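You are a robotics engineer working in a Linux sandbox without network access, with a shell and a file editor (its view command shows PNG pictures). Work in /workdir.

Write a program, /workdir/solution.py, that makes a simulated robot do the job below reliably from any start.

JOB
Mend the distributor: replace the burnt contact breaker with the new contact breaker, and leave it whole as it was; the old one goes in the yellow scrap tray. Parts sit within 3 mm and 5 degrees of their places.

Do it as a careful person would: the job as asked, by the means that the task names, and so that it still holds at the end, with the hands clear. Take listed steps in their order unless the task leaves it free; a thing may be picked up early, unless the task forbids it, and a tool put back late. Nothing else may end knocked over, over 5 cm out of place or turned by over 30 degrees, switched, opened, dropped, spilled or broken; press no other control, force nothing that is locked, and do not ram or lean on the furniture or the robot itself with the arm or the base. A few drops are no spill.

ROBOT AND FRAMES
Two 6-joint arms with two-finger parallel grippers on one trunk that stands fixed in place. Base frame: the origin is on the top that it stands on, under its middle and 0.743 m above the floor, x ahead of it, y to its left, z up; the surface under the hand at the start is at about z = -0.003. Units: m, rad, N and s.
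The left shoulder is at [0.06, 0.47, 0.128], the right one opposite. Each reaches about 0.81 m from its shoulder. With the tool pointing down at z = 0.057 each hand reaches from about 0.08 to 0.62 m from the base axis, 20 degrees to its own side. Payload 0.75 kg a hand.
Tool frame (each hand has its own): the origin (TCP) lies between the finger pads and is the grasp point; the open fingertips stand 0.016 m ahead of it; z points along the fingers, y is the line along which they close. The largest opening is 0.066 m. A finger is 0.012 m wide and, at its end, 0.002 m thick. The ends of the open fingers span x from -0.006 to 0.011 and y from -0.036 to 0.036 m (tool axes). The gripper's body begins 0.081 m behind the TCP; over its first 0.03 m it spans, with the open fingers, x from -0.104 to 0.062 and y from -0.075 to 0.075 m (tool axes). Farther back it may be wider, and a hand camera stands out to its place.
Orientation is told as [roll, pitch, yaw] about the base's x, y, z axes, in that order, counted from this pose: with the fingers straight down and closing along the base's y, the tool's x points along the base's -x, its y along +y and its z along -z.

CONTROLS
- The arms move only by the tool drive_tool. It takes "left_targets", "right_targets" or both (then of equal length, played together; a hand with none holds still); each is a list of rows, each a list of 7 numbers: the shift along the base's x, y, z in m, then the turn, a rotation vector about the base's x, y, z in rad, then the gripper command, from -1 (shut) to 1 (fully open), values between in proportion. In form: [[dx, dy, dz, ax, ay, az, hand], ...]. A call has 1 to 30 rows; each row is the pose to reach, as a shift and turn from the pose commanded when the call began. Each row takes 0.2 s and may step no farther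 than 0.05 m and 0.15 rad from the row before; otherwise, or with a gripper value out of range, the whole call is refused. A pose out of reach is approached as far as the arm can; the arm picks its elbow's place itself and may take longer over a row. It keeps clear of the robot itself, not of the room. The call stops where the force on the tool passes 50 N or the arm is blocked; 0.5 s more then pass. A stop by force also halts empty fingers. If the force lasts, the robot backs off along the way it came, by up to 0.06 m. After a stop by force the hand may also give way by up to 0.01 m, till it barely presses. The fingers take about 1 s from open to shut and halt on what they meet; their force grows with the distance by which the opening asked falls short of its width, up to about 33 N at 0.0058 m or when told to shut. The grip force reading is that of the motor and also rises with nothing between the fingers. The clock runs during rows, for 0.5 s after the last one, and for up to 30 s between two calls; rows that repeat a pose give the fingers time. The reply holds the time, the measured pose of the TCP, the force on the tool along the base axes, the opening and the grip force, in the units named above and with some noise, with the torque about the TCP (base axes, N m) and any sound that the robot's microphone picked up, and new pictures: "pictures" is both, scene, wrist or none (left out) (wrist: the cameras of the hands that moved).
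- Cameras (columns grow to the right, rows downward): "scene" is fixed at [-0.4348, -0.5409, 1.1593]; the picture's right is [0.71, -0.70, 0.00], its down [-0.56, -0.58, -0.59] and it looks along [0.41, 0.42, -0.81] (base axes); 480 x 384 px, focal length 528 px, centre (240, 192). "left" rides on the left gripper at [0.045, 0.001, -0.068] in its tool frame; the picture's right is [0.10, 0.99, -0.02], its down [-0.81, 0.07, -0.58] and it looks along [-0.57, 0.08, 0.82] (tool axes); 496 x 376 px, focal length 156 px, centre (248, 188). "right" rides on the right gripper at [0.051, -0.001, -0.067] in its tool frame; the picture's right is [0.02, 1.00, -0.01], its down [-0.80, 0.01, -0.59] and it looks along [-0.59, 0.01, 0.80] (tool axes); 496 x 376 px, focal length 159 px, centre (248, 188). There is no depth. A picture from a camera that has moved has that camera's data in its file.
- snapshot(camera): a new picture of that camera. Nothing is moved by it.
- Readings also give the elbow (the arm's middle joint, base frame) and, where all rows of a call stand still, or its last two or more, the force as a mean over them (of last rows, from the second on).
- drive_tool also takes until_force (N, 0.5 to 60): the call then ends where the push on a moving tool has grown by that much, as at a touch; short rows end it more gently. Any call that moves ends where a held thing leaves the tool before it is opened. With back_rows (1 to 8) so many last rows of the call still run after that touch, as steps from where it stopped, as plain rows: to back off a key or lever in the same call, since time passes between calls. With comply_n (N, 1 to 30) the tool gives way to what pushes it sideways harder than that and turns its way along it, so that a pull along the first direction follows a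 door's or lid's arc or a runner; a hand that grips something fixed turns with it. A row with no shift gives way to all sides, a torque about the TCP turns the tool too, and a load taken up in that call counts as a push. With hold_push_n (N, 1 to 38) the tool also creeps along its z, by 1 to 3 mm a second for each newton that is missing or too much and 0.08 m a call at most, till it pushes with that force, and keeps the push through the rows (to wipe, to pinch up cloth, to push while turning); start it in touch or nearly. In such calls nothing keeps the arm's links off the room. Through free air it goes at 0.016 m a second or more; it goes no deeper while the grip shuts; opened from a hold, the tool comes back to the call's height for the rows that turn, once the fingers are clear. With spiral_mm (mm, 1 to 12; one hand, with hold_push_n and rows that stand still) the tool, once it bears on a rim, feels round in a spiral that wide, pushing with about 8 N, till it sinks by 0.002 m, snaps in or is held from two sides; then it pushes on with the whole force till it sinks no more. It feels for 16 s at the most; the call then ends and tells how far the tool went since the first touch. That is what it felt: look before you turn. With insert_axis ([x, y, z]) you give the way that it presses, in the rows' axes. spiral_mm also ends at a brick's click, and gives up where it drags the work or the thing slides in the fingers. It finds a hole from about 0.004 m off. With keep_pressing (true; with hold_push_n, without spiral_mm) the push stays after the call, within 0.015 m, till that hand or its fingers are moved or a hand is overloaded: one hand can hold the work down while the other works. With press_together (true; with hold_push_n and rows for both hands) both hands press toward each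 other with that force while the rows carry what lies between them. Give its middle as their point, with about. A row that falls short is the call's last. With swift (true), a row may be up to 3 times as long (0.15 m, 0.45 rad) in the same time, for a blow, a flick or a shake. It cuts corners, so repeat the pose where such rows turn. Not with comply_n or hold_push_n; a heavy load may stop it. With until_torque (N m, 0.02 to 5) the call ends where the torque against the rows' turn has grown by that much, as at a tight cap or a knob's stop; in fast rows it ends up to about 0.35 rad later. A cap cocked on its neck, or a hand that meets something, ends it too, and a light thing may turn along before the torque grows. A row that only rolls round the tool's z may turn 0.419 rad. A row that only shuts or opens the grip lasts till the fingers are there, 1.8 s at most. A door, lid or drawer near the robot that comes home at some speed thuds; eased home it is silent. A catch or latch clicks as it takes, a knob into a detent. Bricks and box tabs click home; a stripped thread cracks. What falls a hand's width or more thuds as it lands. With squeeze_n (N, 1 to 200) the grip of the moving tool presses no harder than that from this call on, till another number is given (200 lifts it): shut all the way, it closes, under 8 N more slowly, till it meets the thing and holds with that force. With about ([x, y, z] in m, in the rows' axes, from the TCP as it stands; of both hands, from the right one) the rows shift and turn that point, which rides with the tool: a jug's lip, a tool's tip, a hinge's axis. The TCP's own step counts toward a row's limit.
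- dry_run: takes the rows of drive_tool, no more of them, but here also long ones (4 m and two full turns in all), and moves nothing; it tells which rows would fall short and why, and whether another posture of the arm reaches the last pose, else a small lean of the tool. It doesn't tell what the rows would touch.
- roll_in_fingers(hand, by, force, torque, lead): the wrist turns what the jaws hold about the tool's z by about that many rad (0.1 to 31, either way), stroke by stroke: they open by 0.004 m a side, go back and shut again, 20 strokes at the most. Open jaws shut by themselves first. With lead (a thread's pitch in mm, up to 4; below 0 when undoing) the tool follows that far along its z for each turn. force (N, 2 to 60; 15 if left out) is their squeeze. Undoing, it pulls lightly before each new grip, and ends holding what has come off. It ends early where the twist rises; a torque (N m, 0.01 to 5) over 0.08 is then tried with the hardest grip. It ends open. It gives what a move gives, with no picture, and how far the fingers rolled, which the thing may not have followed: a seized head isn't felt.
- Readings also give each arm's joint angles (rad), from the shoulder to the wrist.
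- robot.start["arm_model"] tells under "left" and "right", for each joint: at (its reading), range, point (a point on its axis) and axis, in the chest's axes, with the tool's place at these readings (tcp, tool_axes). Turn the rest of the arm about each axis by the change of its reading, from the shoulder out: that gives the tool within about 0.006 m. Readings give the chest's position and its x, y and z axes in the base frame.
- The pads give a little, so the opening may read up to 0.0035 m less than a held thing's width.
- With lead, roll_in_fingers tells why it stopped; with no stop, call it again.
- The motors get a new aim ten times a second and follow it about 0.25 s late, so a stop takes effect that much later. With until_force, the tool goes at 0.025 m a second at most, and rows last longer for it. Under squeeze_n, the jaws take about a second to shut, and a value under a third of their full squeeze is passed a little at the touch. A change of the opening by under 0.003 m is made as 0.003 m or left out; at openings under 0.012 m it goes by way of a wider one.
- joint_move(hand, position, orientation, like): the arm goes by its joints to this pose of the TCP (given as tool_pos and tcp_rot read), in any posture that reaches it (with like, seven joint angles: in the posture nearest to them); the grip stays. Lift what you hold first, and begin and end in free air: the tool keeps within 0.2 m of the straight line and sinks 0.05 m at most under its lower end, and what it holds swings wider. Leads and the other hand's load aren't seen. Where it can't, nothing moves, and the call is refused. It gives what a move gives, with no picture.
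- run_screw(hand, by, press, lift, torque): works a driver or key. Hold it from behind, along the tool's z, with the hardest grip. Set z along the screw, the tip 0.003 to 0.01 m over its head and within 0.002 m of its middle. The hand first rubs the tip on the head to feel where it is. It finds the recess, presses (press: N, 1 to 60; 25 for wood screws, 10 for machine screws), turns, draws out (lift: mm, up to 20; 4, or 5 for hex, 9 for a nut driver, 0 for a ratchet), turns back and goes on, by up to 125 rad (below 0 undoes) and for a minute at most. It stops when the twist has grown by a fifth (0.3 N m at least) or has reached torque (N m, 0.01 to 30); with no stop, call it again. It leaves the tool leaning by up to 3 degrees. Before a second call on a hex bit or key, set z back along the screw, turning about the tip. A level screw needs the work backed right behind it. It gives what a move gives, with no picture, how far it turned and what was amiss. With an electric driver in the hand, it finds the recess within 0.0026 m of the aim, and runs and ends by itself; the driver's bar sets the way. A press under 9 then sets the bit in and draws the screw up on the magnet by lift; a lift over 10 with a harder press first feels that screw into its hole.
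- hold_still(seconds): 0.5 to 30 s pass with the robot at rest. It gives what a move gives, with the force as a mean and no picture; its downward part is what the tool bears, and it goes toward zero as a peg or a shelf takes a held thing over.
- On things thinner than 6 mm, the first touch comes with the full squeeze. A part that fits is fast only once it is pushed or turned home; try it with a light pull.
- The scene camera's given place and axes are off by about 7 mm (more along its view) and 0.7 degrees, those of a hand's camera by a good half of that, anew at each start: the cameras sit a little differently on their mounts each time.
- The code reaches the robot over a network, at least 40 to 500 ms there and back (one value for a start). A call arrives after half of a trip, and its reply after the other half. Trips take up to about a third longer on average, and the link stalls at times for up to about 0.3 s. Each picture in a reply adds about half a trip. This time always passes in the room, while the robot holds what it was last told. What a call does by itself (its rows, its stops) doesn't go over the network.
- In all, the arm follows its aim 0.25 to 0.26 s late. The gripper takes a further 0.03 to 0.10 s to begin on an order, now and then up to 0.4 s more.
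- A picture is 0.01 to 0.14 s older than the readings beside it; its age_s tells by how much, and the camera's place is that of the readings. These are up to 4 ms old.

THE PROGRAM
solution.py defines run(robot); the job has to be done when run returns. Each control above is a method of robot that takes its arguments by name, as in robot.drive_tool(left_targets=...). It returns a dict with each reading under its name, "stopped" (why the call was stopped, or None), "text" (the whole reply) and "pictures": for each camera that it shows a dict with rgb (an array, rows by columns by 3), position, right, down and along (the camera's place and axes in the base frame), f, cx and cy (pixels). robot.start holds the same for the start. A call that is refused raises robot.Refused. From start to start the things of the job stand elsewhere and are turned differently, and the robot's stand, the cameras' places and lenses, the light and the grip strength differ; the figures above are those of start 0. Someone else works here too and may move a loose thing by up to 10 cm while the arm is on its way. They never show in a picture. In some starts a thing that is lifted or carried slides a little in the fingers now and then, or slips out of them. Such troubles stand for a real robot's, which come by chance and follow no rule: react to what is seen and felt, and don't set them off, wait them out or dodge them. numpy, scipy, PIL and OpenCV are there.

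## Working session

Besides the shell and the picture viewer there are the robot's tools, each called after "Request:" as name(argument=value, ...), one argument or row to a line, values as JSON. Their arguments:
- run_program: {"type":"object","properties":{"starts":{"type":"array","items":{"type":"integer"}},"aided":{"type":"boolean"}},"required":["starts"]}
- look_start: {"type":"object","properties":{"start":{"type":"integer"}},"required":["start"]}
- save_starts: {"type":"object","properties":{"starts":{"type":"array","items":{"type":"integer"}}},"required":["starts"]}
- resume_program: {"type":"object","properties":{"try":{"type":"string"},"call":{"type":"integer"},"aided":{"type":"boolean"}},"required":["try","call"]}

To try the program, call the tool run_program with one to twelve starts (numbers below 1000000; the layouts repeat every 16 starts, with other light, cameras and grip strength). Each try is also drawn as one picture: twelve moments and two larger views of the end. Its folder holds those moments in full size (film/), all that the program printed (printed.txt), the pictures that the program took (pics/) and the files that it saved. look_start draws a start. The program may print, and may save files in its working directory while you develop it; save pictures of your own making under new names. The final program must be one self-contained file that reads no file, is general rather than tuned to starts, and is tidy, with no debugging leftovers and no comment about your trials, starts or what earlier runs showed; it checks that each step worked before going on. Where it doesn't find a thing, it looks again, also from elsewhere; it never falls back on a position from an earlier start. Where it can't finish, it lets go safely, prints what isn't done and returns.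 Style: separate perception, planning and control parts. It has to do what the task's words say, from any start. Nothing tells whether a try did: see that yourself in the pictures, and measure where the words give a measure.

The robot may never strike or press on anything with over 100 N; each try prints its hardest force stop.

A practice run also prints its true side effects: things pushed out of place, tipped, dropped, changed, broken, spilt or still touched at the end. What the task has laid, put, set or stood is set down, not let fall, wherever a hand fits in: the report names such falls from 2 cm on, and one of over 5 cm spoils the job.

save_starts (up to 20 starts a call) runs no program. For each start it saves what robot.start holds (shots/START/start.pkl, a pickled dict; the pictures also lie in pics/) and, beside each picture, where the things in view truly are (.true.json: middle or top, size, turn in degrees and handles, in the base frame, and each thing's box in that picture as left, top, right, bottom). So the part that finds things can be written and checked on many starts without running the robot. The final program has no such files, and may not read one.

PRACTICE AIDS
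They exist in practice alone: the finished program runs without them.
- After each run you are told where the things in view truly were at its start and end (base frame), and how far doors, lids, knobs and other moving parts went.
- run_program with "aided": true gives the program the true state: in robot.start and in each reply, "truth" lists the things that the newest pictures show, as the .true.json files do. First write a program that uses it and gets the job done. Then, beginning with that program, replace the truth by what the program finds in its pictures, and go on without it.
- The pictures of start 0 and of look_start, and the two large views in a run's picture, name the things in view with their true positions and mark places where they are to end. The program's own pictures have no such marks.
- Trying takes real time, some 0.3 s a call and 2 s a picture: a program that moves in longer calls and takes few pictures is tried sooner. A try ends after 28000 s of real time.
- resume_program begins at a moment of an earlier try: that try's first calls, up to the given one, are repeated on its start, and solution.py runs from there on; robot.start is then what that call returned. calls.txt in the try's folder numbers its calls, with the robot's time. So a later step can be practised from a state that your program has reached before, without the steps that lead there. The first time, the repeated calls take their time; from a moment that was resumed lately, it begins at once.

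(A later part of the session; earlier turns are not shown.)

```bash
cd /workdir && cat src/60_control.py src/45_bench.py
```

```text
# ======================================================================================
# Control
# ======================================================================================

class Arm:
    """Drives one arm in calibrated coordinates, and makes up for its joints' sag and friction."""

    GIVE = np.array([0, 0.0039, 0.0027, 0.0039, 0.0039, 0])               # rad for a newton metre
    WEIGHT = 9.0                                                          # newtons by which the hand sags
    FRICTION = np.array([0.003, 0.0034, 0.0075, 0.0024, 0.0037, 0.0036])  # rad by which a joint trails
    LOAD_FRICTION = np.array([0, 0.016, 0, 0, 0, 0])                      # and more for each metre of lever

    def __init__(self, robot, hand):
        self.robot, self.hand = robot, hand
        self.side = 1 if hand == "left" else -1
        self.kin = Kinematics(robot.start, hand)
        self.aimed_opening = FULL_OPENING
        self.clicked = self.holding = False
        self._note(robot.start)
        self._start_afresh()

    def _note(self, reply):
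        self.read_joints = self.kin.joints(read_tool(reply, self.hand))
        self.opening = reply[self.hand + "_gripper_width"]
        self.force = np.array(reply[self.hand + "_contact_force"])
        self.clicked |= any(sound in str(reply.get("heard")) for sound in ("snap", "click"))

    def _start_afresh(self):
        """Work out from the readings alone where the motors aim."""
        self.meant = self.read_joints.copy()  # the readings that the last move was to end at
        self.drift = np.zeros(6)              # the way that each joint last moved
        self.command = self._aim(self.meant, self.force[2])

    @property
    def tool(self):
        return self.kin.tool(self.read_joints + self.kin.offsets)

    @property
    def goal(self):
        return self.kin.tool(self.meant + self.kin.offsets)

    def look(self, load=None):
        reply = self.robot.snapshot(camera=self.hand)
        return View(self.kin, reply["pictures"][self.hand], self.opening, load)

    def _drive(self, steps, **options):
        grip = float(np.clip(2 * self.aimed_opening / FULL_OPENING - 1, -1, 1))
        rows = [[*map(float, step), grip] for step in steps]
        reply = self.robot.drive_tool(**{self.hand + "_targets": rows}, **options)
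        slipped = self.holding and (reply[self.hand + "_finger_force"] < 3 or "left the tool" in reply["text"]
                                    or reply[self.hand + "_gripper_width"] < self.opening - 5 * MM)
        self._note(reply)
        self.holding &= not slipped
        cut_short = reply["stopped"] or "now the measured one" in reply["text"] or "out of reach" in reply["text"]
        if cut_short or "hold_push_n" in options:
            self._start_afresh()
        if slipped:
            raise Setback("the grip has given way")
        if cut_short:
            raise CutShort(f"the {self.hand} arm {reply['stopped'] or 'fell short'}")

    def _aim(self, readings, push):
        """The command under which the arm goes on to these joint readings, and pushes down with this force."""
        levers = self.kin.jacobian(readings)[2]
        friction = self.FRICTION + self.LOAD_FRICTION * np.abs(levers)
        self.drift = np.clip(self.drift + (readings - self.meant) / friction, -1, 1)
        self.meant = readings
        return self.kin.tool(readings + (self.WEIGHT - push) * self.GIVE * levers + friction * self.drift)

    def _play(self, path, push=0.0):
        """Pass through these joint angles."""
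        for begin in range(0, len(path), 29):
            aims = [self._aim(q - self.kin.offsets, push) for q in path[begin:begin + 29]]
            steps = [difference(aim, self.command) for aim in aims]
            if np.linalg.norm(steps[0][:3]) > 0.045 or np.linalg.norm(steps[0][3:]) > 0.14:
                steps.insert(0, steps[0] / 2)
            self.command = aims[-1]
            self._drive(steps)

    def _path(self, target, pace):
        return straight_path(self.kin, self.meant + self.kin.offsets, self.kin.joints(target), pace)

    def _learn(self, gain, except_along=np.zeros(3)):
        """Put a share of the present miss down to the command."""
        miss = np.clip(difference(self.tool, self.goal), -0.02, 0.02)
        miss[:3] -= except_along * (miss[:3] @ except_along)
        self.command = displaced(self.command, gain * miss)

    def grip(self, opening, **options):
        self.aimed_opening, self.holding = opening, False
        self._drive(np.zeros((3, 6)), **options)
        self.holding = opening == 0 and self.opening > MM

    def move(self, target, pace):
        """Go along a straight line, by `pace` in each row."""
        self._play(self._path(target, pace))

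    def travel(self, target):
        """Go through free air and come to rest within some millimetres of `target`."""
        path = self._path(target, 0.03)
        try:
            self._play(path + 2 * path[-1:])
        except CutShort:
            self.kin.barred.append(self.tool)
            raise
        self._learn(0.3)

    def creep(self, target, steer=True, resistance=5.0):
        """Feel the way to `target` in small steps; false where something is met first.

        The tool is steered along its line unless something else guides it.
        """
        line = difference(target, self.goal)
        if np.linalg.norm(line[:3]) < MM:
            return True
        ahead = unit(line[:3])
        stuck, free_force = 0.0, max(-self.force @ ahead, 3.0)
        while (left := difference(target, self.tool)[:3] @ ahead) > 0.7 * MM:
            step, before = np.clip(0.7 * left, MM, 3 * MM if left < 0.025 else 6 * MM), self.tool
            self.move(pose(self.goal[:3, 3] + step * ahead, target[:3, :3]), 0.55 * step)
            moved, force = difference(self.tool, before)[:3] @ ahead, -self.force @ ahead
            stuck = stuck + step - moved if moved < 0.6 * step else 0.0
            rise = (force - free_force) / resistance
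            if stuck > 3 * MM * resistance or (stuck > 2.5 * MM and rise > 1) or rise > 2.2:
                return False
            if not stuck:
                free_force += np.clip(force - free_force, -1, 0.4)
                self._learn(0.5 * steer, ahead)
        return True

    def line_up(self, way, point, tolerance):
        """Go from the way's entry to its gate until a point of the tool arrives there closely."""
        for attempt in range(5):
            if not self.creep(way.gate):
                raise Setback("the hand met something on its way")
            miss = apply(self.tool, point) - apply(way.gate, point)
            off_line = np.linalg.norm(np.cross(miss, unit(difference(way.gate, way.entry)[:3])))
            turned = np.linalg.norm(difference(self.tool, way.gate)[3:])
            if max(off_line / tolerance, turned / (1.2 * DEG)) < 1 + 0.25 * attempt:
                return
            self.move(shifted(way.gate, RUN_UP * unit(difference(way.entry, way.gate)[:3])), 4 * MM)
        raise Setback("the hand did not get on its line")

    def seek(self):
        """Feel round under a light push until what is held sinks into its seat."""
        self.relax()
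        with contextlib.suppress(CutShort):
            self._drive(np.zeros((3, 6)), hold_push_n=8, spiral_mm=4, insert_axis=[0, 0, -1])

    def press(self, force, depth=np.inf):
        """Press straight down, harder and harder, until it clicks or `force` or `depth` is reached; then ease off."""
        lowest = self.tool[2, 3] - depth
        for push in np.arange(3, 1.5 * force + 3, 3):
            if self.clicked or self.force[2] >= force or self.tool[2, 3] < lowest:
                break
            self._play(2 * [self.meant + self.kin.offsets], push)
        self.relax()

    def relax(self):
        """Stay where the tool is, without pushing or pulling."""
        self.drift, self.meant = self.drift / 2, self.read_joints.copy()
        self._play(2 * [self.meant + self.kin.offsets])


# ======================================================================================
# Perception: what is where
# ======================================================================================

OVERVIEW_HEIGHT = 0.17  # of the tool, for pictures of the whole bench

# Where and how the pads may hold a part, and the play of each open finger; in millimetres and degrees.
Hold = collections.namedtuple("Hold", "point width yaws skew fits_seat play", defaults=[4])


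class Stage(enum.IntEnum):
    """How a part is put down.  From each but the last resort, one grip takes it on to the one before."""

    GOAL, STANDING, LYING, OVERTURNED, ANYHOW = range(5)


@dataclasses.dataclass(eq=False)
class Part:
    """A loose thing: what is known of its kind, in millimetres, and where it is."""

    name: str
    solids: list
    period: float            # turn after which it looks the same; 0 if it is round
    holds: list = ()
    flanks: list = ()        # directions of its own that may point down when it lies
    home: tuple = (0, 0, 0)  # its seat, from that of the cap
    gate: float = 0          # height over the seat at which it has to be lined up
    lift: float = 0          # height over the seat at which it is free
    depot: tuple = ()        # where it is best parked: metres ahead and to the side
    clicks: bool = False
    scrap: bool = False
    squeeze: float = 200     # newtons
    seat: np.ndarray = None
    thing: Thing = None      # where it is, or was last; None while it is held
    seated: bool = True
    lost: bool = False
    fallen: bool = False     # it may lie any way up


def wall_holds(cup):
    """Pinches all round the open rim of a cup."""
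    radius = (cup.radii[0] + cup.mouth) / 2
    return [Hold(tuple(radius * level(angle * DEG) + 6 * UP), 4, (angle - 90, angle + 90), 0, False, 5)
            for angle in range(0, 360, 15)]


def parts_list():
    all_round = range(0, 360, 15)
    cap = Part("cap", CAP, np.pi / 2, gate=10, lift=52, depot=(0.21, 0.29), clicks=True,
               holds=[Hold((0, 0, 41), 54.2, all_round, 0, True), Hold((0, 0, 54), 54.2, all_round, 0, False),
                      *wall_holds(CAP[0])],
               flanks=[level(angle * DEG) + 0.37 * UP for angle in all_round])
    rotor = Part("rotor arm", ROTOR, 2 * np.pi, home=(0, 0, 28.1), gate=15, lift=15, depot=(0.18, 0.17), clicks=True,
                 holds=[Hold((0, 0, 9), 21.6, (0, 15, 30, 150, 165, 180, 195, 210, 330, 345), 0, True),
                        Hold((5, 0, 14), 31.5, (90, 270), 20, False)],
                 flanks=[level(70 * DEG), level(-70 * DEG)])
    shield = Part("dust shield", SHIELD, 0, home=(0, 0, 3.4), gate=8, lift=41, depot=(0.06, 0.27), squeeze=15,
                  holds=[Hold((0, 0, 14), 55, all_round, 0, True), *wall_holds(SHIELD[0])],
                  flanks=[level(angle * DEG) for angle in all_round])
    new = Part("new breaker", BREAKER, 2 * np.pi, home=(0.7, -14.2, 3.4), gate=12, lift=12, depot=(0.10, 0.16),
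               holds=[Hold((-0.7, 0, 10), 25.4, (90, 270), 10, True), Hold((-8, 0, 10), 11.4, (0, 180), 10, False),
                      Hold((0, 0, 10), 11.6, (0, 180), 10, False), Hold((10.5, -0.7, 10), 10.2, (0, 180), 10, False)],
               flanks=[level(90 * DEG), level(-90 * DEG)], seated=False)
    burnt = dataclasses.replace(new, name="burnt breaker", solids=BURNT, scrap=True, seated=True)
    return [cap, rotor, shield, burnt, new, Part("scrap tray", [], np.pi, seated=False)]


class Bench:
    """What is known of the things on the bench."""

    GLIMPSED, RECOGNISED = 1.0, 1.15  # least scores of fits that are believed, from afar and from close by
    CERTAIN = 1.4                     # and of one that ends a search before all has been looked at

    def __init__(self, views, cloud):
        self.survey, self.overview = views, [view for view in views if view.tool[2, 3] > OVERVIEW_HEIGHT]
        self.parts = self.cap, self.rotor, self.shield, self.burnt, self.breaker, self.tray = parts_list()
        self.untouched = [part for part in self.parts if part.seated]
        self.set_distributor(find_seated_cap(views))
        self.leaflet = find_leaflet(cloud, self.floor)
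        self.mounts = robot_mounts(find_mast(views, [self.cap.thing, *self.stand]))
        self.spot_tray(views)
        self.spot_breaker(views)
        self.surveyed = self.things()

    def set_distributor(self, cap):
        """Place the distributor and all that it holds under its cap."""
        self.scale = cap.scale
        self.floor = cap.position[2] - BODY_HEIGHT * cap.scale * MM
        self.body, self.stand = Thing(BODY, cap.frame, cap.scale), stand_under(cap)
        for part in self.parts:
            part.seat = pose(cap.to_world(part.home), cap.frame[:3, :3])
            if part.seated:
                part.thing = self.shape(part, part.seat)

    def shape(self, part, frame):
        return Thing(part.solids, frame, self.scale)

    def standing(self, part, spot, yaw=0.0):
        return self.shape(part, pose([*spot[:2], self.floor], rot_z(yaw)))

    def dropped(self, part, place):
        """The part as it would lie after a straight fall from a place."""
        thing = self.shape(part, place)
        ground = part.seat[2, 3] if self.is_on_top(place) else self.floor
        return thing.at(shifted(place, (ground - thing.lowest) * UP))

    def things(self, but=None, with_bowl=True):
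        """All things except one part; without the bowl, also except the distributor's top and what sits there."""
        parts = [part.thing for part in self.parts if part is not but and (with_bowl or not part.seated)]
        things = [*self.mounts, *self.stand, self.leaflet, self.body if with_bowl else None, *parts]
        return [thing for thing in things if thing]

    def is_on_top(self, place):
        """Whether a place is on or over the distributor's bowl."""
        x, y, z = self.body.to_local(place[:3, 3])
        return np.hypot(x, y) < 50 and z > -15

    def is_in_tray(self, part):
        place, (low, high) = self.tray.thing.to_local(part.thing.centre), self.tray.thing.bounds
        return bool(np.all((low + TRAY_WALL < place) & (place < high - TRAY_WALL)))

    # ---- from afar ----

    def spot_tray(self, views):
        others = [thing for thing in self.things(self.tray) if thing is not self.burnt.thing]
        self.tray.thing = find_tray(views, self.floor, others)
        self.tray.lost = self.tray.thing is None

    def spot_breaker(self, views):
        others, fits = self.things(self.breaker), [(None, self.GLIMPSED)]
        for spot in TopView(views, self.floor + 12 * MM, others).spots("red", 5.5 * MM)[:4]:
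            guess = self.standing(self.breaker, spot)
            if near := clearest_views(views, guess, others, 5):
                fits.append(settle(turns_of(guess, np.pi), near, others, 14 * MM, 2 * MM))
        self.breaker.thing, _ = max(fits, key=lambda fit: fit[1])
        self.breaker.lost = self.breaker.thing is None

    def suspects(self, part, views):
        """The part at the places where these views may show it, the likeliest first."""
        shape = self.standing(part, (0, 0))
        flat = [FOOT_PLATE] + [thing.solids for thing in self.surveyed if thing is self.tray.thing]
        height = self.floor + 1.3 * (shape.centre[2] - self.floor)
        now, then = (TopView(pictures, height, [thing for thing in things if thing.solids not in flat])
                     for pictures, things in ((views, self.things(part)), (self.overview, self.surveyed)))
        spots = now.new_spots(then, shape.ball[1])[:3]
        for spot in now.spots(part.solids[0].paint, part.solids[0].radii[0] * MM)[:2]:
            spots += [spot] * all(np.linalg.norm(spot - other) > 0.03 for other in spots)
        yaw = heading(part.thing.frame) if part.thing else 0.0
        on_top = self.shape(part, pose([*self.body.position[:2], part.seat[2, 3]], rot_z(yaw)))
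        return ([on_top] if part.fallen else []) + [self.standing(part, spot, yaw) for spot in spots]

    def has_moved(self, part, view):
        """Whether this view shows that a part is not where it was."""
        thing, others, radius = part.thing, self.things(part), part.thing.ball[1]
        whole = len(thing.visible_surface(view)[0]) if view.contains(thing.centre) else np.inf
        if len(thing.visible_surface(view, [*others, *view.hand])[0]) < 0.5 * whole + 1:
            return False
        matcher, shifts = Matcher(thing, [view], others), level_lattice(max(radius / 50, 0.8 * MM), 0.7 * radius)
        scores = np.max([matcher.rate(turned, shifts) for turned in turns_of(thing, 6 * DEG, about=thing.centre)], 0)
        here = scores[np.linalg.norm(shifts, axis=1) < (10 if part is self.tray else 4.5) * MM].max()
        return here < max(self.GLIMPSED + 0.1, scores.max() - 0.3)

    def seems_gone(self, part, views):
        """Whether the best of some views, if it shows a part large enough, misses it."""
        return any(np.linalg.norm(part.thing.centre - view.eye) < 14 * part.thing.ball[1] and self.has_moved(part, view)
                   for view in clearest_views(views, part.thing, self.things(part), 1))

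    # ---- from close by ----

    def measure(self, part, views, least=RECOGNISED):
        """Fit a part to close views of where it is believed to be; it is lost if it is not there."""
        if part is self.cap and part in self.untouched:
            self.set_distributor(fit_edges(part.thing, views + self.survey, leeway(3, 3, 0.3, 3, 0.02))[0])
        if part.fallen:
            thing, score = self._fit_fallen(part, views)
        else:
            astray = max(16 * MM, part.thing.ball[1] / 2)
            about, shift, rise = (self.body.position, 2 * MM, MM) if part.seated else (None, astray, 2 * MM)
            guesses = turns_of(part.thing, part.period / 2, about=about)
            thing, score = settle(guesses, views, self.things(part), shift, rise)
        firm = [other for other in self.things(part, with_bowl=False) if other is not self.leaflet]
        least = self.GLIMPSED if part.seated else least
        part.lost = score < least or min(other.gap(thing.outline) for other in firm) < -10 * MM
        if part.lost:
            part.fallen, part.seated = part.fallen or part.seated, False
            return False
        if part is self.breaker and (part.fallen or not part.seated):
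            thing = right_way_up(thing, views, self.things(part))
        part.thing, part.fallen = thing, part.fallen or thing.frame[2, 2] < 0
        if part.fallen:
            aside = np.hypot(*difference(thing.frame, part.seat)[:2])
            part.seated = self.is_on_top(thing.frame) and aside < 4 * MM and tilt(thing.frame) < 12 * DEG
            if abs(thing.frame[2, 2]) < 0.7 and not self.is_on_top(thing.frame):
                part.flanks = [*part.flanks, -thing.frame[2, :3]]
        if part in self.untouched:
            self._note_seat(part)
        return True

    def _fit_fallen(self, part, views):
        others = self.things(part)
        ground = self.body.position[2] - 5 * MM if self.is_on_top(part.thing.frame) else self.floor
        thing, news = fit_tumbled(part.thing, part.period, views, others, ground)
        twins = [thing.at(thing.frame @ pose(axes=rot_z(turn))) for turn in np.arange(0, 2 * np.pi, part.period or DEG)]
        thing = min(twins, key=lambda twin: np.linalg.norm(difference(twin.frame, part.thing.frame)[3:]))
        if tilt(thing.frame) < 6 * DEG and not self.is_on_top(thing.frame):
            upright = thing.at(pose(thing.position, rot_z(heading(thing.frame))))
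            thing, _ = fit_edges(upright, views, leeway(2, 2, 0, 4 * bool(part.period)), others)
        return thing, min(Matcher(thing, views, others).score(thing), 3.25 * news)

    def _note_seat(self, part):
        """Remember how a part sat before it was first touched."""
        self.untouched.remove(part)
        if part is self.burnt:  # its pins stand square to the body, which is measured better
            squares = turns_of(self.shape(part, part.seat), np.pi, np.pi / 2, self.body.position)
            square = min(squares, key=part.thing.offset_from)
            part.thing = square if square.offset_from(part.thing) < 4 * MM else part.thing
            self.breaker.seat = part.thing.frame
        part.seat, part.seated = part.thing.frame, True
```

```bash
cd /workdir; cat lg; cat devjob.py; wc runs/044_start244/out.txt; grep -n "^==\|STEP\|trying again" runs/044_start244/out.txt | head -40
```

```text
#!/usr/bin/env python
import sys,re
run=sys.argv[1]; a=int(sys.argv[2]); b=int(sys.argv[3]); full=len(sys.argv)>4
for l in open('/workdir/runs/%s/out.txt'%run):
    m=re.match(r'\s*#(\d+)',l)
    if not m or not a<=int(m.group(1))<=b: continue
    if re.search(r'hardest at \d+ N$',l.rstrip()): continue
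    if not full and re.search(r'travel|settle|-> True dir|choose_way|has_moved.*False|relax',l): continue
    print(l.rstrip()[:300])
"""dev only: logging and checkpoints round prog"""
import sys,pickle,time,os,functools
import prog
from prog import *
from dev import wrap_run
R=None
def direction(a,b): return unit(a[:3,3]-b[:3,3])
NAMES={'cap':'distributor cap','rotor arm':'rotor arm','dust shield':'dust shield','burnt breaker':'burnt contact breaker','new breaker':'contact breaker','scrap tray':'scrap tray'}
def desc(t): return 'None' if t is None else '%s yaw %.1f tilt %.1f'%(t.position/MM,heading(t.frame)/DEG,tilt(t.frame)/DEG)
def tdesc(T): return '%s yaw %.0f lean %.0f'%(T[:3,3]/MM,heading(T)/DEG,180-tilt(T)/DEG)
def tru(part):
    t=R.truth.get(NAMES[part.name])
    return '' if t is None else 'TRUE %s yaw %s tilt %s'%(np.r_[t['centre'][:2],t['foot_top_z'][0]]/MM,t.get('yaw'),t.get('tilt'))
def after(cls,name):
    def deco(fn):
        old=getattr(cls,name)
        @functools.wraps(old)
        def new(*a,**k):
            t=time.process_time(); r=old(*a,**k)
            try: fn(r,time.process_time()-t,*a,**k)
            except Exception as e: print('hook error',name,repr(e))
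            return r
        setattr(cls,name,new)
    return deco
def before(cls,name):
    def deco(fn):
        old=getattr(cls,name)
        @functools.wraps(old)
        def new(*a,**k):
            fn(*a,**k); return old(*a,**k)
        setattr(cls,name,new)
    return deco
def P(*a): print('#%d'%R.n,*a)
trace=[]
@after(Arm,'_note')
def _(r,t,s,reply): trace.append((s.tool,s.force.copy(),s.opening))
def traced(name):
    old=getattr(Arm,name)
    def new(s,*a,**k):
        i=len(trace); T0=s.tool; r='exc'
        try: r=old(s,*a,**k); return r
        finally:
            if len(trace)>i:
                if name=='creep':
                    T=a[0]; ah=direction(T,T0); d=difference(s.tool,T)
                    P('   creep',s.hand[0],'->',r,'dir',ah,'miss',d[:3]/MM,d[3:]/DEG,' '.join('%.1f/%.0f'%(difference(T,x)[:3]@ah/MM,-f@ah) for x,f,w in trace[i:]))
                else: P('  ',name,s.hand[0],'clicked',s.clicked,' '.join('%.1f/%.0f/%.0f'%((x[2,3]-T0[2,3])/MM,f[2],np.hypot(*f[:2])) for x,f,w in trace[i:]),'side',(s.tool-T0)[:2,3]/MM)
    setattr(Arm,name,new)
for n in("creep","press","relax","seek"): traced(n)
@after(Arm,'travel')
def _(r,t,s,T):
    if R.job.bench: P('   travel',s.hand[0],tdesc(T),'miss',difference(s.tool,T)[:3]/MM)
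@after(Arm,'grip')
def _(r,t,s,w,**k): P('   grip %.1f -> %.1f'%(w/MM,s.opening/MM),k)
@after(prog,'settle')
def _(r,t,g,v,*a): P('     settle',len(v),'views',desc(r[0]),'score %.2f cpu %.1f'%(r[1],t))
@after(Bench,'measure')
def _(r,t,s,part,views,*a): P('  measure',part.name,r,desc(part.thing),tru(part))
@after(Bench,'spot_tray')
def _(r,t,s,views): P('  spot tray',desc(s.tray.thing),tru(s.tray))
@after(Bench,'spot_breaker')
def _(r,t,s,views): P('  spot breaker',desc(s.breaker.thing),tru(s.breaker))
@after(Bench,'suspects')
def _(r,t,s,part,views): P('  suspects',part.name,len(views),'views',[(g.position/MM).round().astype(int).tolist() for g in r],tru(part))
@after(Bench,'_fit_fallen')
def _(r,t,s,part,views): P('  fallen',part.name,len(views),'views',desc(r[0]),'c',r[0].centre/MM,'score %.2f cpu %.0f'%(r[1],t))
@after(Bench,'seems_gone')
def _(r,t,s,part,views):
    if r: P('  seems_gone',part.name,tru(part))
@after(Bench,'has_moved')
def _(r,t,s,part,view): P('  has_moved',part.name,r,tru(part))
@after(Bench,'set_distributor')
def _(r,t,s,cap): P('  distributor',desc(cap),'s %.3f'%cap.scale,tru(s.cap))
@after(prog,'fit_in_hand')
def _(r,t,th,v,*o,**k):
    d=difference(inverse(v.tool)@r[0].frame,inverse(v.tool)@th.frame); P('  in hand: moved',d[:3]/MM,d[3:]/DEG,'score %.2f'%r[1],desc(r[0]),tru(R.job.held),'w %.1f'%(v.opening/MM))
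@after(Planner,'choose_grip')
def _(r,t,s,part,o): P('  choose_grip',part.name,'L' if r[0].shoulder[1]>0 else 'R','w',r[1].hold.width,tdesc(r[2].end),'cpu %.1f'%t)
@after(Job,'choose_way')
def _(r,t,s,o): P('  choose_way',r[0].name,tdesc(r[1].end),'cpu %.1f'%t)
@after(Job,'seating')
def _(r,t,s,part):
    d=difference(part.thing.frame,part.seat); P('  sits_right',part.name,all(r),d[:3]/MM,d[3:]/DEG,tru(part))
def save(job,name):
    for a in job.arms: a.robot=None
    pickle.dump(job,open('ck_%d_%s.pkl'%(R.n,name),'wb'))
    for a in job.arms: a.robot=R
def make(ck=None,first=0,last=99,hook=None):
    @wrap_run
    def run(robot):
        global R; R=robot
        old=Job.steps
        if ck: robot.start=pickle.load(open('/workdir/shots/0/start.pkl','rb'))
        def steps(s):
            R.job=s
            if ck:
                s.__dict__.update(pickle.load(open('/workdir/runs/'+ck,'rb')).__dict__)
                for a in s.arms: a.robot=R; a.kin.__dict__.setdefault('barred',[])
            def mk(i,name,fn):
                def f():
                    P('=====',i,name,'t=%.0f'%R.t)
                    if i: save(s,'s%d'%i)
                    if hook: hook(s,i)
                    fn()
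                return name,f
            return [mk(i,*x) for i,x in enumerate(old(s))][first:last+1]
        Job.steps=steps; said=[]
        def pr(*a): said.append('#%d '%R.n+' '.join(map(str,a))); P('!!!!',*a)
        prog.print=pr
        prog.run(robot)
        save(R.job,'s99')
        return ' | '.join(said)[-330:]+' calls %d t %.0f'%(R.n,R.t)
    return run
  520  8478 47609 runs/044_start244/out.txt
```

```bash
cd /workdir; grep -n "=====\|!!!!\|sits_right\|measure\|choose_grip" runs/044_start244/out.txt | cut -c1-220
```

```text
1:#0 ===== 0 survey the bench t=0
6:#64 ===== 1 take off the cap t=147
7:#64   choose_grip cap L w 54.2 [111.55  19.83 158.99] yaw -76 lean 0 cpu 0.4
14:#71   measure cap True [110.61  23.84 102.87] yaw -91.6 tilt 0.3 TRUE [114.00  22.00 101.00] yaw -92.0 tilt 0
16:#71   choose_grip cap L w 54.2 [111.08  20.44 159.48] yaw -77 lean 0 cpu 0.3
38:#133 ===== 2 take off the rotor arm t=291
39:#133   choose_grip rotor arm L w 21.6 [111.53  19.96 154.59] yaw -76 lean 0 cpu 0.1
46:#150   measure rotor arm True [110.51  23.55 135.99] yaw -91.2 tilt 0.3 TRUE [114.00  16.00 135.00] yaw -92.0 tilt 0
49:#150   choose_grip rotor arm L w 21.6 [110.33  20.12 155.44] yaw -91 lean 0 cpu 0.1
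74:#207 ===== 3 take off the dust shield t=419
75:#207   choose_grip dust shield L w 55 [111.65  20.00 131.71] yaw -76 lean 0 cpu 0.1
86:#221   measure dust shield True [110.61  23.54 106.76] yaw -91.4 tilt 0.3 TRUE [114.00  22.00 105.00] yaw -92.0 tilt 0
90:#221   choose_grip dust shield L w 55 [111.27  20.20 132.01] yaw -76 lean 0 cpu 0.1
115:#279 ===== 4 put the burnt breaker in the tray t=549
116:#279   choose_grip burnt breaker R w 25.4 [ 97.79  23.64 127.00] yaw -1 lean 0 cpu 0.4
126:#292   measure burnt breaker True [ 94.49  22.95 106.37] yaw -91.4 tilt 0.3 TRUE [ 98.00  23.00 105.00] yaw -92.0 tilt 0
132:#292   choose_grip burnt breaker R w 25.4 [ 97.79  23.64 127.00] yaw -1 lean 0 cpu 0.5
167:#374   measure burnt breaker True [  36.16 -205.75    3.90] yaw -0.4 tilt 0.2 TRUE [  36.00 -206.00    4.00] yaw 0.0 tilt 0
168:#374 ===== 5 fit the new breaker t=735
172:#378   choose_grip new breaker L w 25.4 [37.83 86.69 16.44] yaw 143 lean 40 cpu 3.5
180:#387   measure new breaker True [44.61 83.43  0.66] yaw 55.1 tilt 0.0 TRUE [47.00 82.00  0.00] yaw 55.0 tilt 0
185:#387   choose_grip new breaker L w 25.4 [40.89 85.03 21.04] yaw -35 lean 45 cpu 2.4
219:#457   choose_grip new breaker L w 25.4 [ 86.60 174.99  21.63] yaw -180 lean 0 cpu 0.2
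226:#465   measure new breaker True [ 88.67 173.30   0.82] yaw 88.1 tilt 0.0 TRUE [ 91.00 171.00   0.00] yaw 88.0 tilt 0
230:#465   choose_grip new breaker L w 25.4 [ 83.74 172.64  20.70] yaw 178 lean 10 cpu 0.2
267:#547   measure new breaker True [ 94.04  23.15 106.65] yaw -91.9 tilt 0.2 TRUE [ 98.00  22.00 105.00] yaw -92.0 tilt 0
268:#547   sits_right new breaker True [-0.33  0.12  0.34] [-0.30 -0.33 -0.14] TRUE [ 98.00  22.00 105.00] yaw -92.0 tilt 0
269:#547 ===== 6 put the dust shield back t=1069
273:#551   choose_grip dust shield L w 55 [ 51.06 266.72  26.28] yaw -105 lean 0 cpu 0.1
278:#557   measure dust shield True [ 52.65 270.02   0.59] yaw -120.0 tilt 0.0 TRUE [ 55.00 269.00   0.00] yaw -119.0 tilt 0
282:#557   choose_grip dust shield L w 55 [ 51.77 266.74  25.85] yaw -105 lean 0 cpu 0.1
311:#625   measure dust shield True [110.64  23.22 106.75] yaw -91.4 tilt 0.2 TRUE [114.00  22.00 105.00] yaw -90.0 tilt 0
312:#625   sits_right dust shield True [ 0.02 -0.35 -0.01] [-0.07  0.15  0.00] TRUE [114.00  22.00 105.00] yaw -90.0 tilt 0
313:#625 ===== 7 put the rotor arm back t=1220
317:#628   choose_grip rotor arm L w 21.6 [163.61 172.46  20.47] yaw -60 lean 0 cpu 0.1
323:#635   measure rotor arm True [162.31 173.71   1.22] yaw -60.4 tilt 0.0 TRUE [168.00 167.00   0.00] yaw -60.0 tilt 0
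325:#635   choose_grip rotor arm L w 21.6 [163.99 170.75  20.67] yaw -60 lean 0 cpu 0.1
346:   #680 t=1333.0 drive_tool: the left tool went since the first touch: [-0.0003, 0.0013, -0.0114] | stopped in row 3 (left hand): it sank and bears again, or is held from two sides; the commanded pose is now the meas
359:#715   measure rotor arm True [110.63  23.47 137.00] yaw -79.7 tilt 0.3 TRUE [115.00  16.00 136.00] yaw -80.0 tilt 0
360:#715   sits_right rotor arm False [ 0.09 -0.10  1.04] [-0.12  0.05 11.55] TRUE [115.00  16.00 136.00] yaw -80.0 tilt 0
361:#715   choose_grip rotor arm L w 21.6 [111.13  20.09 156.48] yaw -80 lean 0 cpu 0.1
366:#721   measure rotor arm True [110.61  23.36 137.18] yaw -79.4 tilt 0.2 TRUE [115.00  16.00 136.00] yaw -80.0 tilt 0
369:#721   choose_grip rotor arm L w 21.6 [111.15  20.00 156.63] yaw -79 lean 0 cpu 0.1
390:   #776 t=1506.7 drive_tool: the left tool went since the first touch: [-0.0005, 0.0, -0.0055] | stopped in row 3 (left hand): it sank and bears again, or is held from two sides; the commanded pose is now the measure
394:   #781 t=1520.2 drive_tool: the left tool went since the first touch: [-0.0001, 0.0023, -0.0066] | stopped in row 3 (left hand): it sank and bears again, or is held from two sides; the commanded pose is now the meas
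407:#817   measure rotor arm True [110.56  23.77 136.98] yaw -88.0 tilt 0.3 TRUE [114.00  16.00 136.00] yaw -88.0 tilt 0
408:#817   sits_right rotor arm False [0.02 0.14 0.99] [-0.30  0.02  3.50] TRUE [114.00  16.00 136.00] yaw -88.0 tilt 0
409:#817   choose_grip rotor arm L w 21.6 [110.57  20.35 156.44] yaw -88 lean 0 cpu 0.1
414:#823   measure rotor arm True [110.58  23.87 136.86] yaw -87.7 tilt 0.3 TRUE [114.00  16.00 136.00] yaw -88.0 tilt 0
417:#823   choose_grip rotor arm L w 21.6 [110.61  20.54 156.33] yaw -88 lean 0 cpu 0.1
446:#903   measure rotor arm True [110.53  23.99 137.34] yaw -91.1 tilt 0.3 TRUE [114.00  16.00 136.00] yaw -91.0 tilt 0
447:#903   sits_right rotor arm False [-0.03  0.36  1.35] [-0.31  0.18  0.07] TRUE [114.00  16.00 136.00] yaw -91.0 tilt 0
461:#933   measure rotor arm True [110.50  23.65 135.84] yaw -91.1 tilt 0.2 TRUE [114.00  16.00 135.00] yaw -91.0 tilt 0
462:#933   sits_right rotor arm True [ 0.03  0.16 -0.18] [-0.09  0.03  0.22] TRUE [114.00  16.00 135.00] yaw -91.0 tilt 0
463:#933 ===== 8 put the cap back t=1793
464:#933   choose_grip cap L w 54.2 [162.46 281.72  57.63] yaw -75 lean 0 cpu 0.2
472:#942   measure cap True [163.27 282.71   1.38] yaw -90.0 tilt 0.0 TRUE [166.00 281.00   0.00] yaw -90.0 tilt 0
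474:#942   choose_grip cap L w 54.2 [164.15 279.43  57.98] yaw -75 lean 0 cpu 0.2
506:#1030   measure cap True [110.71  23.80 102.74] yaw -90.9 tilt 0.3 TRUE [114.00  22.00 101.00] yaw -91.0 tilt 0
507:#1030   sits_right cap True [ 0.03 -0.38 -0.12] [-0.31  0.08  0.81] TRUE [114.00  22.00 101.00] yaw -91.0 tilt 0
508:#1030 ===== 9 see that the burnt breaker is still in the tray t=1967
518:#1043   measure burnt breaker True [  36.22 -205.66    3.94] yaw -0.2 tilt 0.2 TRUE [  36.00 -206.00    4.00] yaw 0.0 tilt 0
519:#1043 !!!! The distributor is mended.
```

```bash
cd /workdir && cat src/30_fit.py
```

```text
# ======================================================================================
# Perception: fitting shapes to pictures
# ======================================================================================

FAINT_EDGE = 5.0  # colour change a pixel at which an edge counts half


def edge_normals(view, points, directions):
    """Pixels of edge points, the edges' normals there, and how long a piece each stands for."""
    pixels = view.project(points)
    along = view.project(points + MM * directions) - pixels
    return pixels, unit(along)[:, ::-1] * [1, -1], np.minimum(np.linalg.norm(along, axis=1) / 1.5, 1)


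def edge_profiles(view, pixels, normals, offsets):
    """Contrast across each edge, at these offsets along its normal."""
    spots = pixels[:, None] + np.r_[offsets[0] - 0.5, offsets, offsets[-1] + 0.5][:, None] * normals[:, None]
    along = (normals[:, ::-1] * [0.7, -0.7])[:, None]
    colours = (view.colours(spots - along) + view.colours(spots + along)) / 2
    return np.linalg.norm(colours[:, 2:] - colours[:, :-2], axis=2)


def nearest_edges(view, pixels, normals, reach):
    """Distance to the likeliest edge along each normal, and how far it can be trusted."""
    offsets = np.arange(-np.ceil(2 * reach + 2), np.ceil(2 * reach + 2) + 0.1, 0.5)
    contrast = edge_profiles(view, pixels, normals, offsets)
    before, here, after = contrast[:, :-2], contrast[:, 1:-1], contrast[:, 2:]
    place = offsets[1:-1] + 0.25 * (after - before) / np.maximum(2 * here - before - after, 1e-6)
    trust = ((here >= before) & (here > after)) * here ** 2 / (here ** 2 + FAINT_EDGE ** 2)
    trust = trust * (0.5 + 0.5 * here / (here + 5 * FAINT_EDGE)) / (1 + (place / reach) ** 2) ** 2
    trust *= (here / (ndimage.maximum_filter1d(here, 13, axis=1) + 1e-6)) ** 2  # halos of sharpened edges
    best = np.arange(len(pixels)), trust.argmax(1)
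    return np.clip(place[best], offsets[0], offsets[-1]), trust[best]


def edge_sensitivity(view, points, normals):
    """Pixels by which each point moves along its normal for a metre along each base axis."""
    local = (points - view.eye) @ view.camera[:3, :3]
    in_camera = np.c_[normals, -np.sum(normals * local[:, :2], 1) / local[:, 2]]
    return in_camera * view.focal / local[:, 2:] @ view.camera[:3, :3].T


def fit_edges(thing, views, spread, others=(), reaches=(2, 1.5, 1, 1, 1), axes=np.eye(3)):
    """Move a thing until its edges lie on those of the pictures.

    `spread` tells how far it may be off: shift and turn along `axes`, and relative size.
    Returns the thing and the share of its edges that were found.
    """
    prior, axes = thing, block_diag(axes, axes, 1)
    stiffness = axes @ np.diag(np.maximum(spread, 1e-7) ** -2.0) @ axes.T
    found = 0.0
    for reach in reaches:
        hessian = stiffness.copy()
        pull = stiffness @ np.r_[difference(prior.frame, thing.frame), np.log(prior.scale / thing.scale)]
        found, expected = 0.0, 1e-6
        for view in views:
            points, directions = thing.visible_edges(view, [*others, *view.hand])
            if len(points) == 0:
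                continue
            pixels, normals, lengths = edge_normals(view, points, directions)
            offsets, trust = nearest_edges(view, pixels, normals, reach)
            by_shift, lever = edge_sensitivity(view, points, normals), points - thing.position
            rows = np.c_[by_shift, np.cross(lever, by_shift), np.sum(lever * by_shift, 1)]
            weighted = rows.T * trust * lengths / reach ** 2
            hessian, pull = hessian + weighted @ rows, pull + weighted @ offsets
            found, expected = found + trust @ lengths, expected + lengths.sum()
        step = np.linalg.solve(hessian, pull)
        thing = Thing(thing.solids, displaced(thing.frame, step), thing.scale * np.exp(step[6]))
        found /= expected
    return thing, found


def leeway(side, height, lean, turn, size=0.0):
    """Spread for `fit_edges`, from millimetres and degrees."""
    return np.array([side * MM, side * MM, height * MM, lean * DEG, lean * DEG, turn * DEG, size])


def log_colours(colours):
    return np.log(np.maximum(colours, 0) + 8)


def paint_scores(colours, backdrop):
    """How well colours suit each of the paints, from -1 to 1, against a backdrop's colour."""
    logs = log_colours(colours)
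    red, yellow = logs[..., 0] - logs[..., 1], logs[..., 1] - logs[..., 2]
    lighter = logs.mean(-1) - log_colours(backdrop).mean()
    is_red = (red - 0.33) / 0.15
    is_yellow = (yellow - 0.3 - 3 * np.maximum(red - 0.3, 0)) / 0.15
    plain = 1 - np.maximum(is_red, is_yellow)
    return np.tanh(np.stack([np.minimum(is_red, 2 - is_yellow), is_yellow, np.minimum((-lighter - 0.4) / 0.3, plain),
                             np.minimum((lighter - 0.2) / 0.2, plain), np.minimum(0.3, plain)], -1))


def look_up(image, pixels):
    pixels = pixels.astype(np.float32)
    return cv2.remap(image, pixels[..., 0], pixels[..., 1], cv2.INTER_LINEAR, borderMode=cv2.BORDER_REPLICATE)


class Matcher:
    """Rates poses of a thing near one place by the paints and edges that the views show."""

    EDGE_WEIGHT = 4.0

    def __init__(self, near, views, others=(), paint_weight=1.0):
        self.views, self.others, self.paint_weight = views, list(others), paint_weight
        self.paints = [self._paint_map(view, *near.ball) for view in views]
        self.edges = [view.edge_field for view in views]

    @staticmethod
    def _paint_map(view, centre, radius):
        rows, columns = np.indices(view.hand_mask.shape)
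        column, row = view.project(centre)
        away = np.hypot(rows - row, columns - column) / view.focal * np.linalg.norm(centre - view.eye) / radius
        around = (away > 0.8) & (away < 2.2) & ~view.hand_mask
        scores = paint_scores(view.smooth, np.median(view.smooth[around if around.any() else ~around], 0))
        scores[view.hand_mask, PAINTS.index("black")] = 0.5
        return scores.astype(np.float32)

    def tally(self, thing, shifts, with_edges=True):
        """Agreement of the paints for each shift of the thing, their area, and the same for the edges."""
        paint, edge = np.zeros((2, len(shifts)))
        area = length = 1e-6
        for view, paint_map, edge_map in zip(self.views, self.paints, self.edges):
            points, paints = thing.visible_surface(view, [*self.others, *view.hand])
            if len(points) == 0:
                continue
            scores = view.sample(paint_map, points, shifts)[:, np.arange(len(points)), paints]
            weights = np.bincount(paints)[paints] ** -0.5  # a small patch of another paint tells much
            paint, area = paint + scores @ weights, area + weights.sum()
            points, directions = thing.visible_edges(view, [*self.others, *view.hand]) if with_edges else ((), ())
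            if len(points):
                _, normals, lengths = edge_normals(view, points, directions)
                weights = lengths[:, None] * normals[:, [0, 0, 1]] * normals[:, [0, 1, 1]] * [1, 2, 1]
                field = view.sample(edge_map, points, shifts).reshape(len(shifts), -1)
                edge, length = edge + field @ np.float32(weights.ravel()), length + lengths.sum()
        return paint, area, edge, length

    def rate(self, thing, shifts, with_edges=True):
        paint, area, edge, length = self.tally(thing, shifts, with_edges)
        return self.paint_weight * paint / area + self.EDGE_WEIGHT * edge / length

    def score(self, thing):
        return self.rate(thing, np.zeros((1, 3)))[0]

    def best(self, things, shifts, count=1, with_edges=True):
        """The likeliest of these poses, each under its best shift."""
        ranked, batches = [], np.array_split(shifts, 1 + len(shifts) // 3000)
        for thing in things:
            scores = np.concatenate([self.rate(thing, batch, with_edges) for batch in batches])
            ranked.append((scores.max(), thing.at(shifted(thing.frame, shifts[scores.argmax()]))))
        return [thing for _, thing in sorted(ranked, key=lambda entry: -entry[0])[:count]]


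class TumbleMatcher(Matcher):
    """Rates poses by how much they explain that the other things do not, so that very different ones compare."""

    CHANCE = 0.2, 0.15  # agreement of paints and of edges that tells nothing

    def __init__(self, near, views, others, floor, blur):
        super().__init__(near, views, others)
        self.floor = floor
        _, self.area, _, self.length = Matcher(near, views).tally(near, np.zeros((1, 3)))
        for index, view in enumerate(views):
            known = np.zeros(view.hand_mask.shape, bool)
            for thing in others:
                points, _ = thing.visible_edges(view, others)
                known[tuple(view.project(points).round().astype(int).T[::-1])] = True
            known = ndimage.binary_dilation(known, np.ones((3, 3)))
            edges = view.edge_field * np.float32(np.where(known, 0.3, 1))[..., None]
            width = blur * view.focal / np.linalg.norm(near.centre - view.eye)
            self.edges[index] = cv2.GaussianBlur(edges, (0, 0), max(width, 0.1))
            for paint, scores in zip(PAINTS, np.moveaxis(self.paints[index], 2, 0)):
                alike = view.mask([Thing([s for s in t.solids if s.paint == paint], t.frame, t.scale) for t in others])
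                scores[alike] = np.minimum(scores[alike], 2 * self.CHANCE[0])

    def rate(self, thing, shifts, with_edges=True):
        paint, area, edge, length = self.tally(thing, shifts, with_edges)
        sunk = np.maximum(self.floor - 3 * MM - thing.lowest - shifts[:, 2], 0)
        return ((paint - self.CHANCE[0] * area) / self.area - 0.05 * sunk / MM
                + self.EDGE_WEIGHT * (edge - self.CHANCE[1] * length) / self.length)


def lattice(step, *spans):
    """Shifts on a grid that reaches by the `spans` vectors to either side."""
    counts = [int(np.ceil(np.linalg.norm(span) / step)) for span in spans]
    return np.array(list(itertools.product(*(np.linspace(-1, 1, 2 * n + 1) for n in counts)))) @ np.array(spans)


def level_lattice(step, span):
    return lattice(step, [span, 0, 0], [0, span, 0])


def angles(step, span):
    """Angles to either side of zero, or all round if `span` is a half turn."""
    count = int(np.ceil(span / step - 1e-6))
    return np.linspace(-span, span, 2 * count + 1)[int(span >= np.pi):]
```

```bash
cd /workdir && ./lg 044_start244 635 933 | cut -c1-330
```

```text
#635   measure rotor arm True [162.31 173.71   1.22] yaw -60.4 tilt 0.0 TRUE [168.00 167.00   0.00] yaw -60.0 tilt 0
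#635   choose_grip rotor arm L w 21.6 [163.99 170.75  20.67] yaw -60 lean 0 cpu 0.1
#636    grip 33.1 -> 32.9 {}
#657    grip 0.0 -> 24.7 {'squeeze_n': 200}
#666   in hand: moved [ 0.52 -0.08 -0.17] [-0.06 -0.06 -0.87] score 2.10 [161.85 174.40  20.49] yaw -59.7 tilt 0.3 TRUE [168.00 167.00  18.00] yaw -60.0 tilt 0 w 24.7
#669   in hand: moved [ 0.08  0.03 -0.09] [-0.02 -0.05  0.30] score 2.05 [109.06  23.80 166.19] yaw -91.4 tilt 0.7 TRUE [112.00  15.00 164.00] yaw -91.0 tilt 0 w 24.7
#674   in hand: moved [ 0.08  0.02 -0.10] [-0.03 -0.03 -0.01] score 2.03 [111.32  23.93 153.90] yaw -91.1 tilt 0.4 TRUE [114.00  15.00 152.00] yaw -91.0 tilt 0 w 24.7
#678    creep l -> False dir [-0.01 -0.01 -1.00] miss [ 0.28 -0.78 14.68] [-0.33  0.04  0.14] 19.3/3 15.9/3 15.4/13 14.7/12
   #680 t=1333.0 drive_tool: the left tool went since the first touch: [-0.0003, 0.0013, -0.0114] | stopped in row 3 (left hand): it sank and bears again, or is held from two sides; the commanded pose is now the measured one
#680    seek l clicked False -0.1/-1/5 -11.5/5/1 side [-0.32  1.44]
#685    creep l -> False dir [ 0.00  0.00 -1.00] miss [ 0.16 -0.41  2.87] [-1.09 -0.05 -0.05] 3.0/5 3.0/6 2.9/11 2.9/12 2.9/14
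#692    press l clicked False -0.1/17/1 -0.1/15/3 -0.1/17/1 -0.2/21/0 -2.1/19/5 -3.5/22/1 -3.4/3/6 side [ 0.09 -0.12]
#693    grip 33.1 -> 33.5 {}
#710    grip 66.0 -> 66.1 {}
#715   measure rotor arm True [110.63  23.47 137.00] yaw -79.7 tilt 0.3 TRUE [115.00  16.00 136.00] yaw -80.0 tilt 0
#715   sits_right rotor arm False [ 0.09 -0.10  1.04] [-0.12  0.05 11.55] TRUE [115.00  16.00 136.00] yaw -80.0 tilt 0
#715   choose_grip rotor arm L w 21.6 [111.13  20.09 156.48] yaw -80 lean 0 cpu 0.1
#721   measure rotor arm True [110.61  23.36 137.18] yaw -79.4 tilt 0.2 TRUE [115.00  16.00 136.00] yaw -80.0 tilt 0
#721   choose_grip rotor arm L w 21.6 [111.15  20.00 156.63] yaw -79 lean 0 cpu 0.1
#722    grip 33.1 -> 32.9 {}
#740    grip 0.0 -> 24.7 {'squeeze_n': 200}
#750   in hand: moved [ 1.63 -0.12 -2.70] [ 0.04 -0.02  1.02] score 2.20 [110.38  23.46 157.99] yaw -80.4 tilt 0.2 TRUE [115.00  15.00 156.00] yaw -80.0 tilt 0 w 24.7
#756   in hand: moved [-0.04  0.01  0.12] [0.02 0.02 0.12] score 2.13 [111.02  23.94 165.10] yaw -91.3 tilt 0.4 TRUE [115.00  16.00 163.00] yaw -91.0 tilt 0 w 24.7
#771   in hand: moved [ 0.02  0.00 -0.01] [0.01 0.03 0.03] score 2.12 [110.79  23.35 154.27] yaw -91.1 tilt 0.4 TRUE [114.00  15.00 152.00] yaw -91.0 tilt 0 w 24.7
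#774    creep l -> False dir [ 0.00  0.01 -1.00] miss [ 0.14 -1.14 14.41] [0.02 0.02 0.05] 16.6/2 15.4/10 14.4/13
   #776 t=1506.7 drive_tool: the left tool went since the first touch: [-0.0005, 0.0, -0.0055] | stopped in row 3 (left hand): it sank and bears again, or is held from two sides; the commanded pose is now the measured one
#776    seek l clicked False 2.2/-4/8 -4.8/4/4 side [-0.20 -1.11]
#779    creep l -> False dir [ 0.00  0.00 -1.00] miss [0.09 0.30 9.42] [-1.03 -0.08 -0.11] 9.6/8 9.4/9 9.4/12
   #781 t=1520.2 drive_tool: the left tool went since the first touch: [-0.0001, 0.0023, -0.0066] | stopped in row 3 (left hand): it sank and bears again, or is held from two sides; the commanded pose is now the measured one
#781    seek l clicked False -0.0/1/5 -7.0/3/1 side [-0.35  2.55]
#785    creep l -> False dir [ 0.00  0.00 -1.00] miss [ 0.08 -0.41  2.78] [-0.87 -0.20 -0.03] 2.8/5 2.8/7 2.8/12 2.8/13
#793    press l clicked False -0.0/12/1 -0.1/16/2 -0.1/17/1 -0.2/17/4 -0.2/21/1 -1.0/24/1 -4.8/21/2 -4.5/-2/3 side [ 0.29 -0.12]
#794    grip 33.1 -> 32.8 {}
#812    grip 66.0 -> 65.7 {}
#817   measure rotor arm True [110.56  23.77 136.98] yaw -88.0 tilt 0.3 TRUE [114.00  16.00 136.00] yaw -88.0 tilt 0
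#817   sits_right rotor arm False [0.02 0.14 0.99] [-0.30  0.02  3.50] TRUE [114.00  16.00 136.00] yaw -88.0 tilt 0
#817   choose_grip rotor arm L w 21.6 [110.57  20.35 156.44] yaw -88 lean 0 cpu 0.1
#823   measure rotor arm True [110.58  23.87 136.86] yaw -87.7 tilt 0.3 TRUE [114.00  16.00 136.00] yaw -88.0 tilt 0
#823   choose_grip rotor arm L w 21.6 [110.61  20.54 156.33] yaw -88 lean 0 cpu 0.1
#824    grip 33.1 -> 32.8 {}
#842    grip 0.0 -> 24.7 {'squeeze_n': 200}
#851   in hand: moved [ 0.03 -0.16 -1.37] [-0.10 -0.01 -0.70] score 2.08 [111.49  22.40 154.86] yaw -86.7 tilt 0.7 TRUE [115.00  15.00 154.00] yaw -87.0 tilt 0 w 24.7
#857   in hand: moved [ 0.34  0.07 -0.65] [0.00 0.01 0.20] score 2.02 [110.94  24.28 166.38] yaw -91.4 tilt 0.5 TRUE [114.00  16.00 165.00] yaw -92.0 tilt 0 w 24.7
#864   in hand: moved [ 0.24  0.05 -0.33] [0.01 0.03 0.17] score 1.98 [110.20  23.37 153.40] yaw -91.2 tilt 0.2 TRUE [114.00  15.00 151.00] yaw -91.0 tilt 1 w 24.7
#870    creep l -> False dir [ 0.02  0.01 -1.00] miss [ 0.19 -0.09  3.92] [-0.00  0.06  0.17] 16.0/3 13.7/4 10.8/3 6.9/3 4.1/5 3.9/13
#877    press l clicked False -0.0/14/1 -0.1/16/1 -0.1/20/2 -0.2/18/2 -1.1/23/1 -5.8/19/3 -5.4/3/1 side [0.01 0.86]
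#878    grip 33.1 -> 32.8 {}
#898    grip 66.0 -> 65.7 {}
#903   measure rotor arm True [110.53  23.99 137.34] yaw -91.1 tilt 0.3 TRUE [114.00  16.00 136.00] yaw -91.0 tilt 0
#903   sits_right rotor arm False [-0.03  0.36  1.35] [-0.31  0.18  0.07] TRUE [114.00  16.00 136.00] yaw -91.0 tilt 0
#904    grip 0.0 -> 0.0 {}
#913    creep l -> False dir [-0.00 -0.03 -1.00] miss [ 0.30 -0.50  9.04] [-1.24  0.02  0.06] 10.5/3 9.4/2 9.0/6 9.0/10
   #920 t=1762.2 drive_tool: heard: snap
#921    press l clicked True -0.0/9/2 -0.1/10/0 -0.1/15/6 -0.1/18/4 -0.2/17/1 -0.2/21/3 -1.5/20/5 -1.3/4/10 side [-0.10  0.39]
#928    grip 66.0 -> 66.1 {}
#933   measure rotor arm True [110.50  23.65 135.84] yaw -91.1 tilt 0.2 TRUE [114.00  16.00 135.00] yaw -91.0 tilt 0
#933   sits_right rotor arm True [ 0.03  0.16 -0.18] [-0.09  0.03  0.22] TRUE [114.00  16.00 135.00] yaw -91.0 tilt 0
#933 ===== 8 put the cap back t=1793
#933   choose_grip cap L w 54.2 [162.46 281.72  57.63] yaw -75 lean 0 cpu 0.2
```

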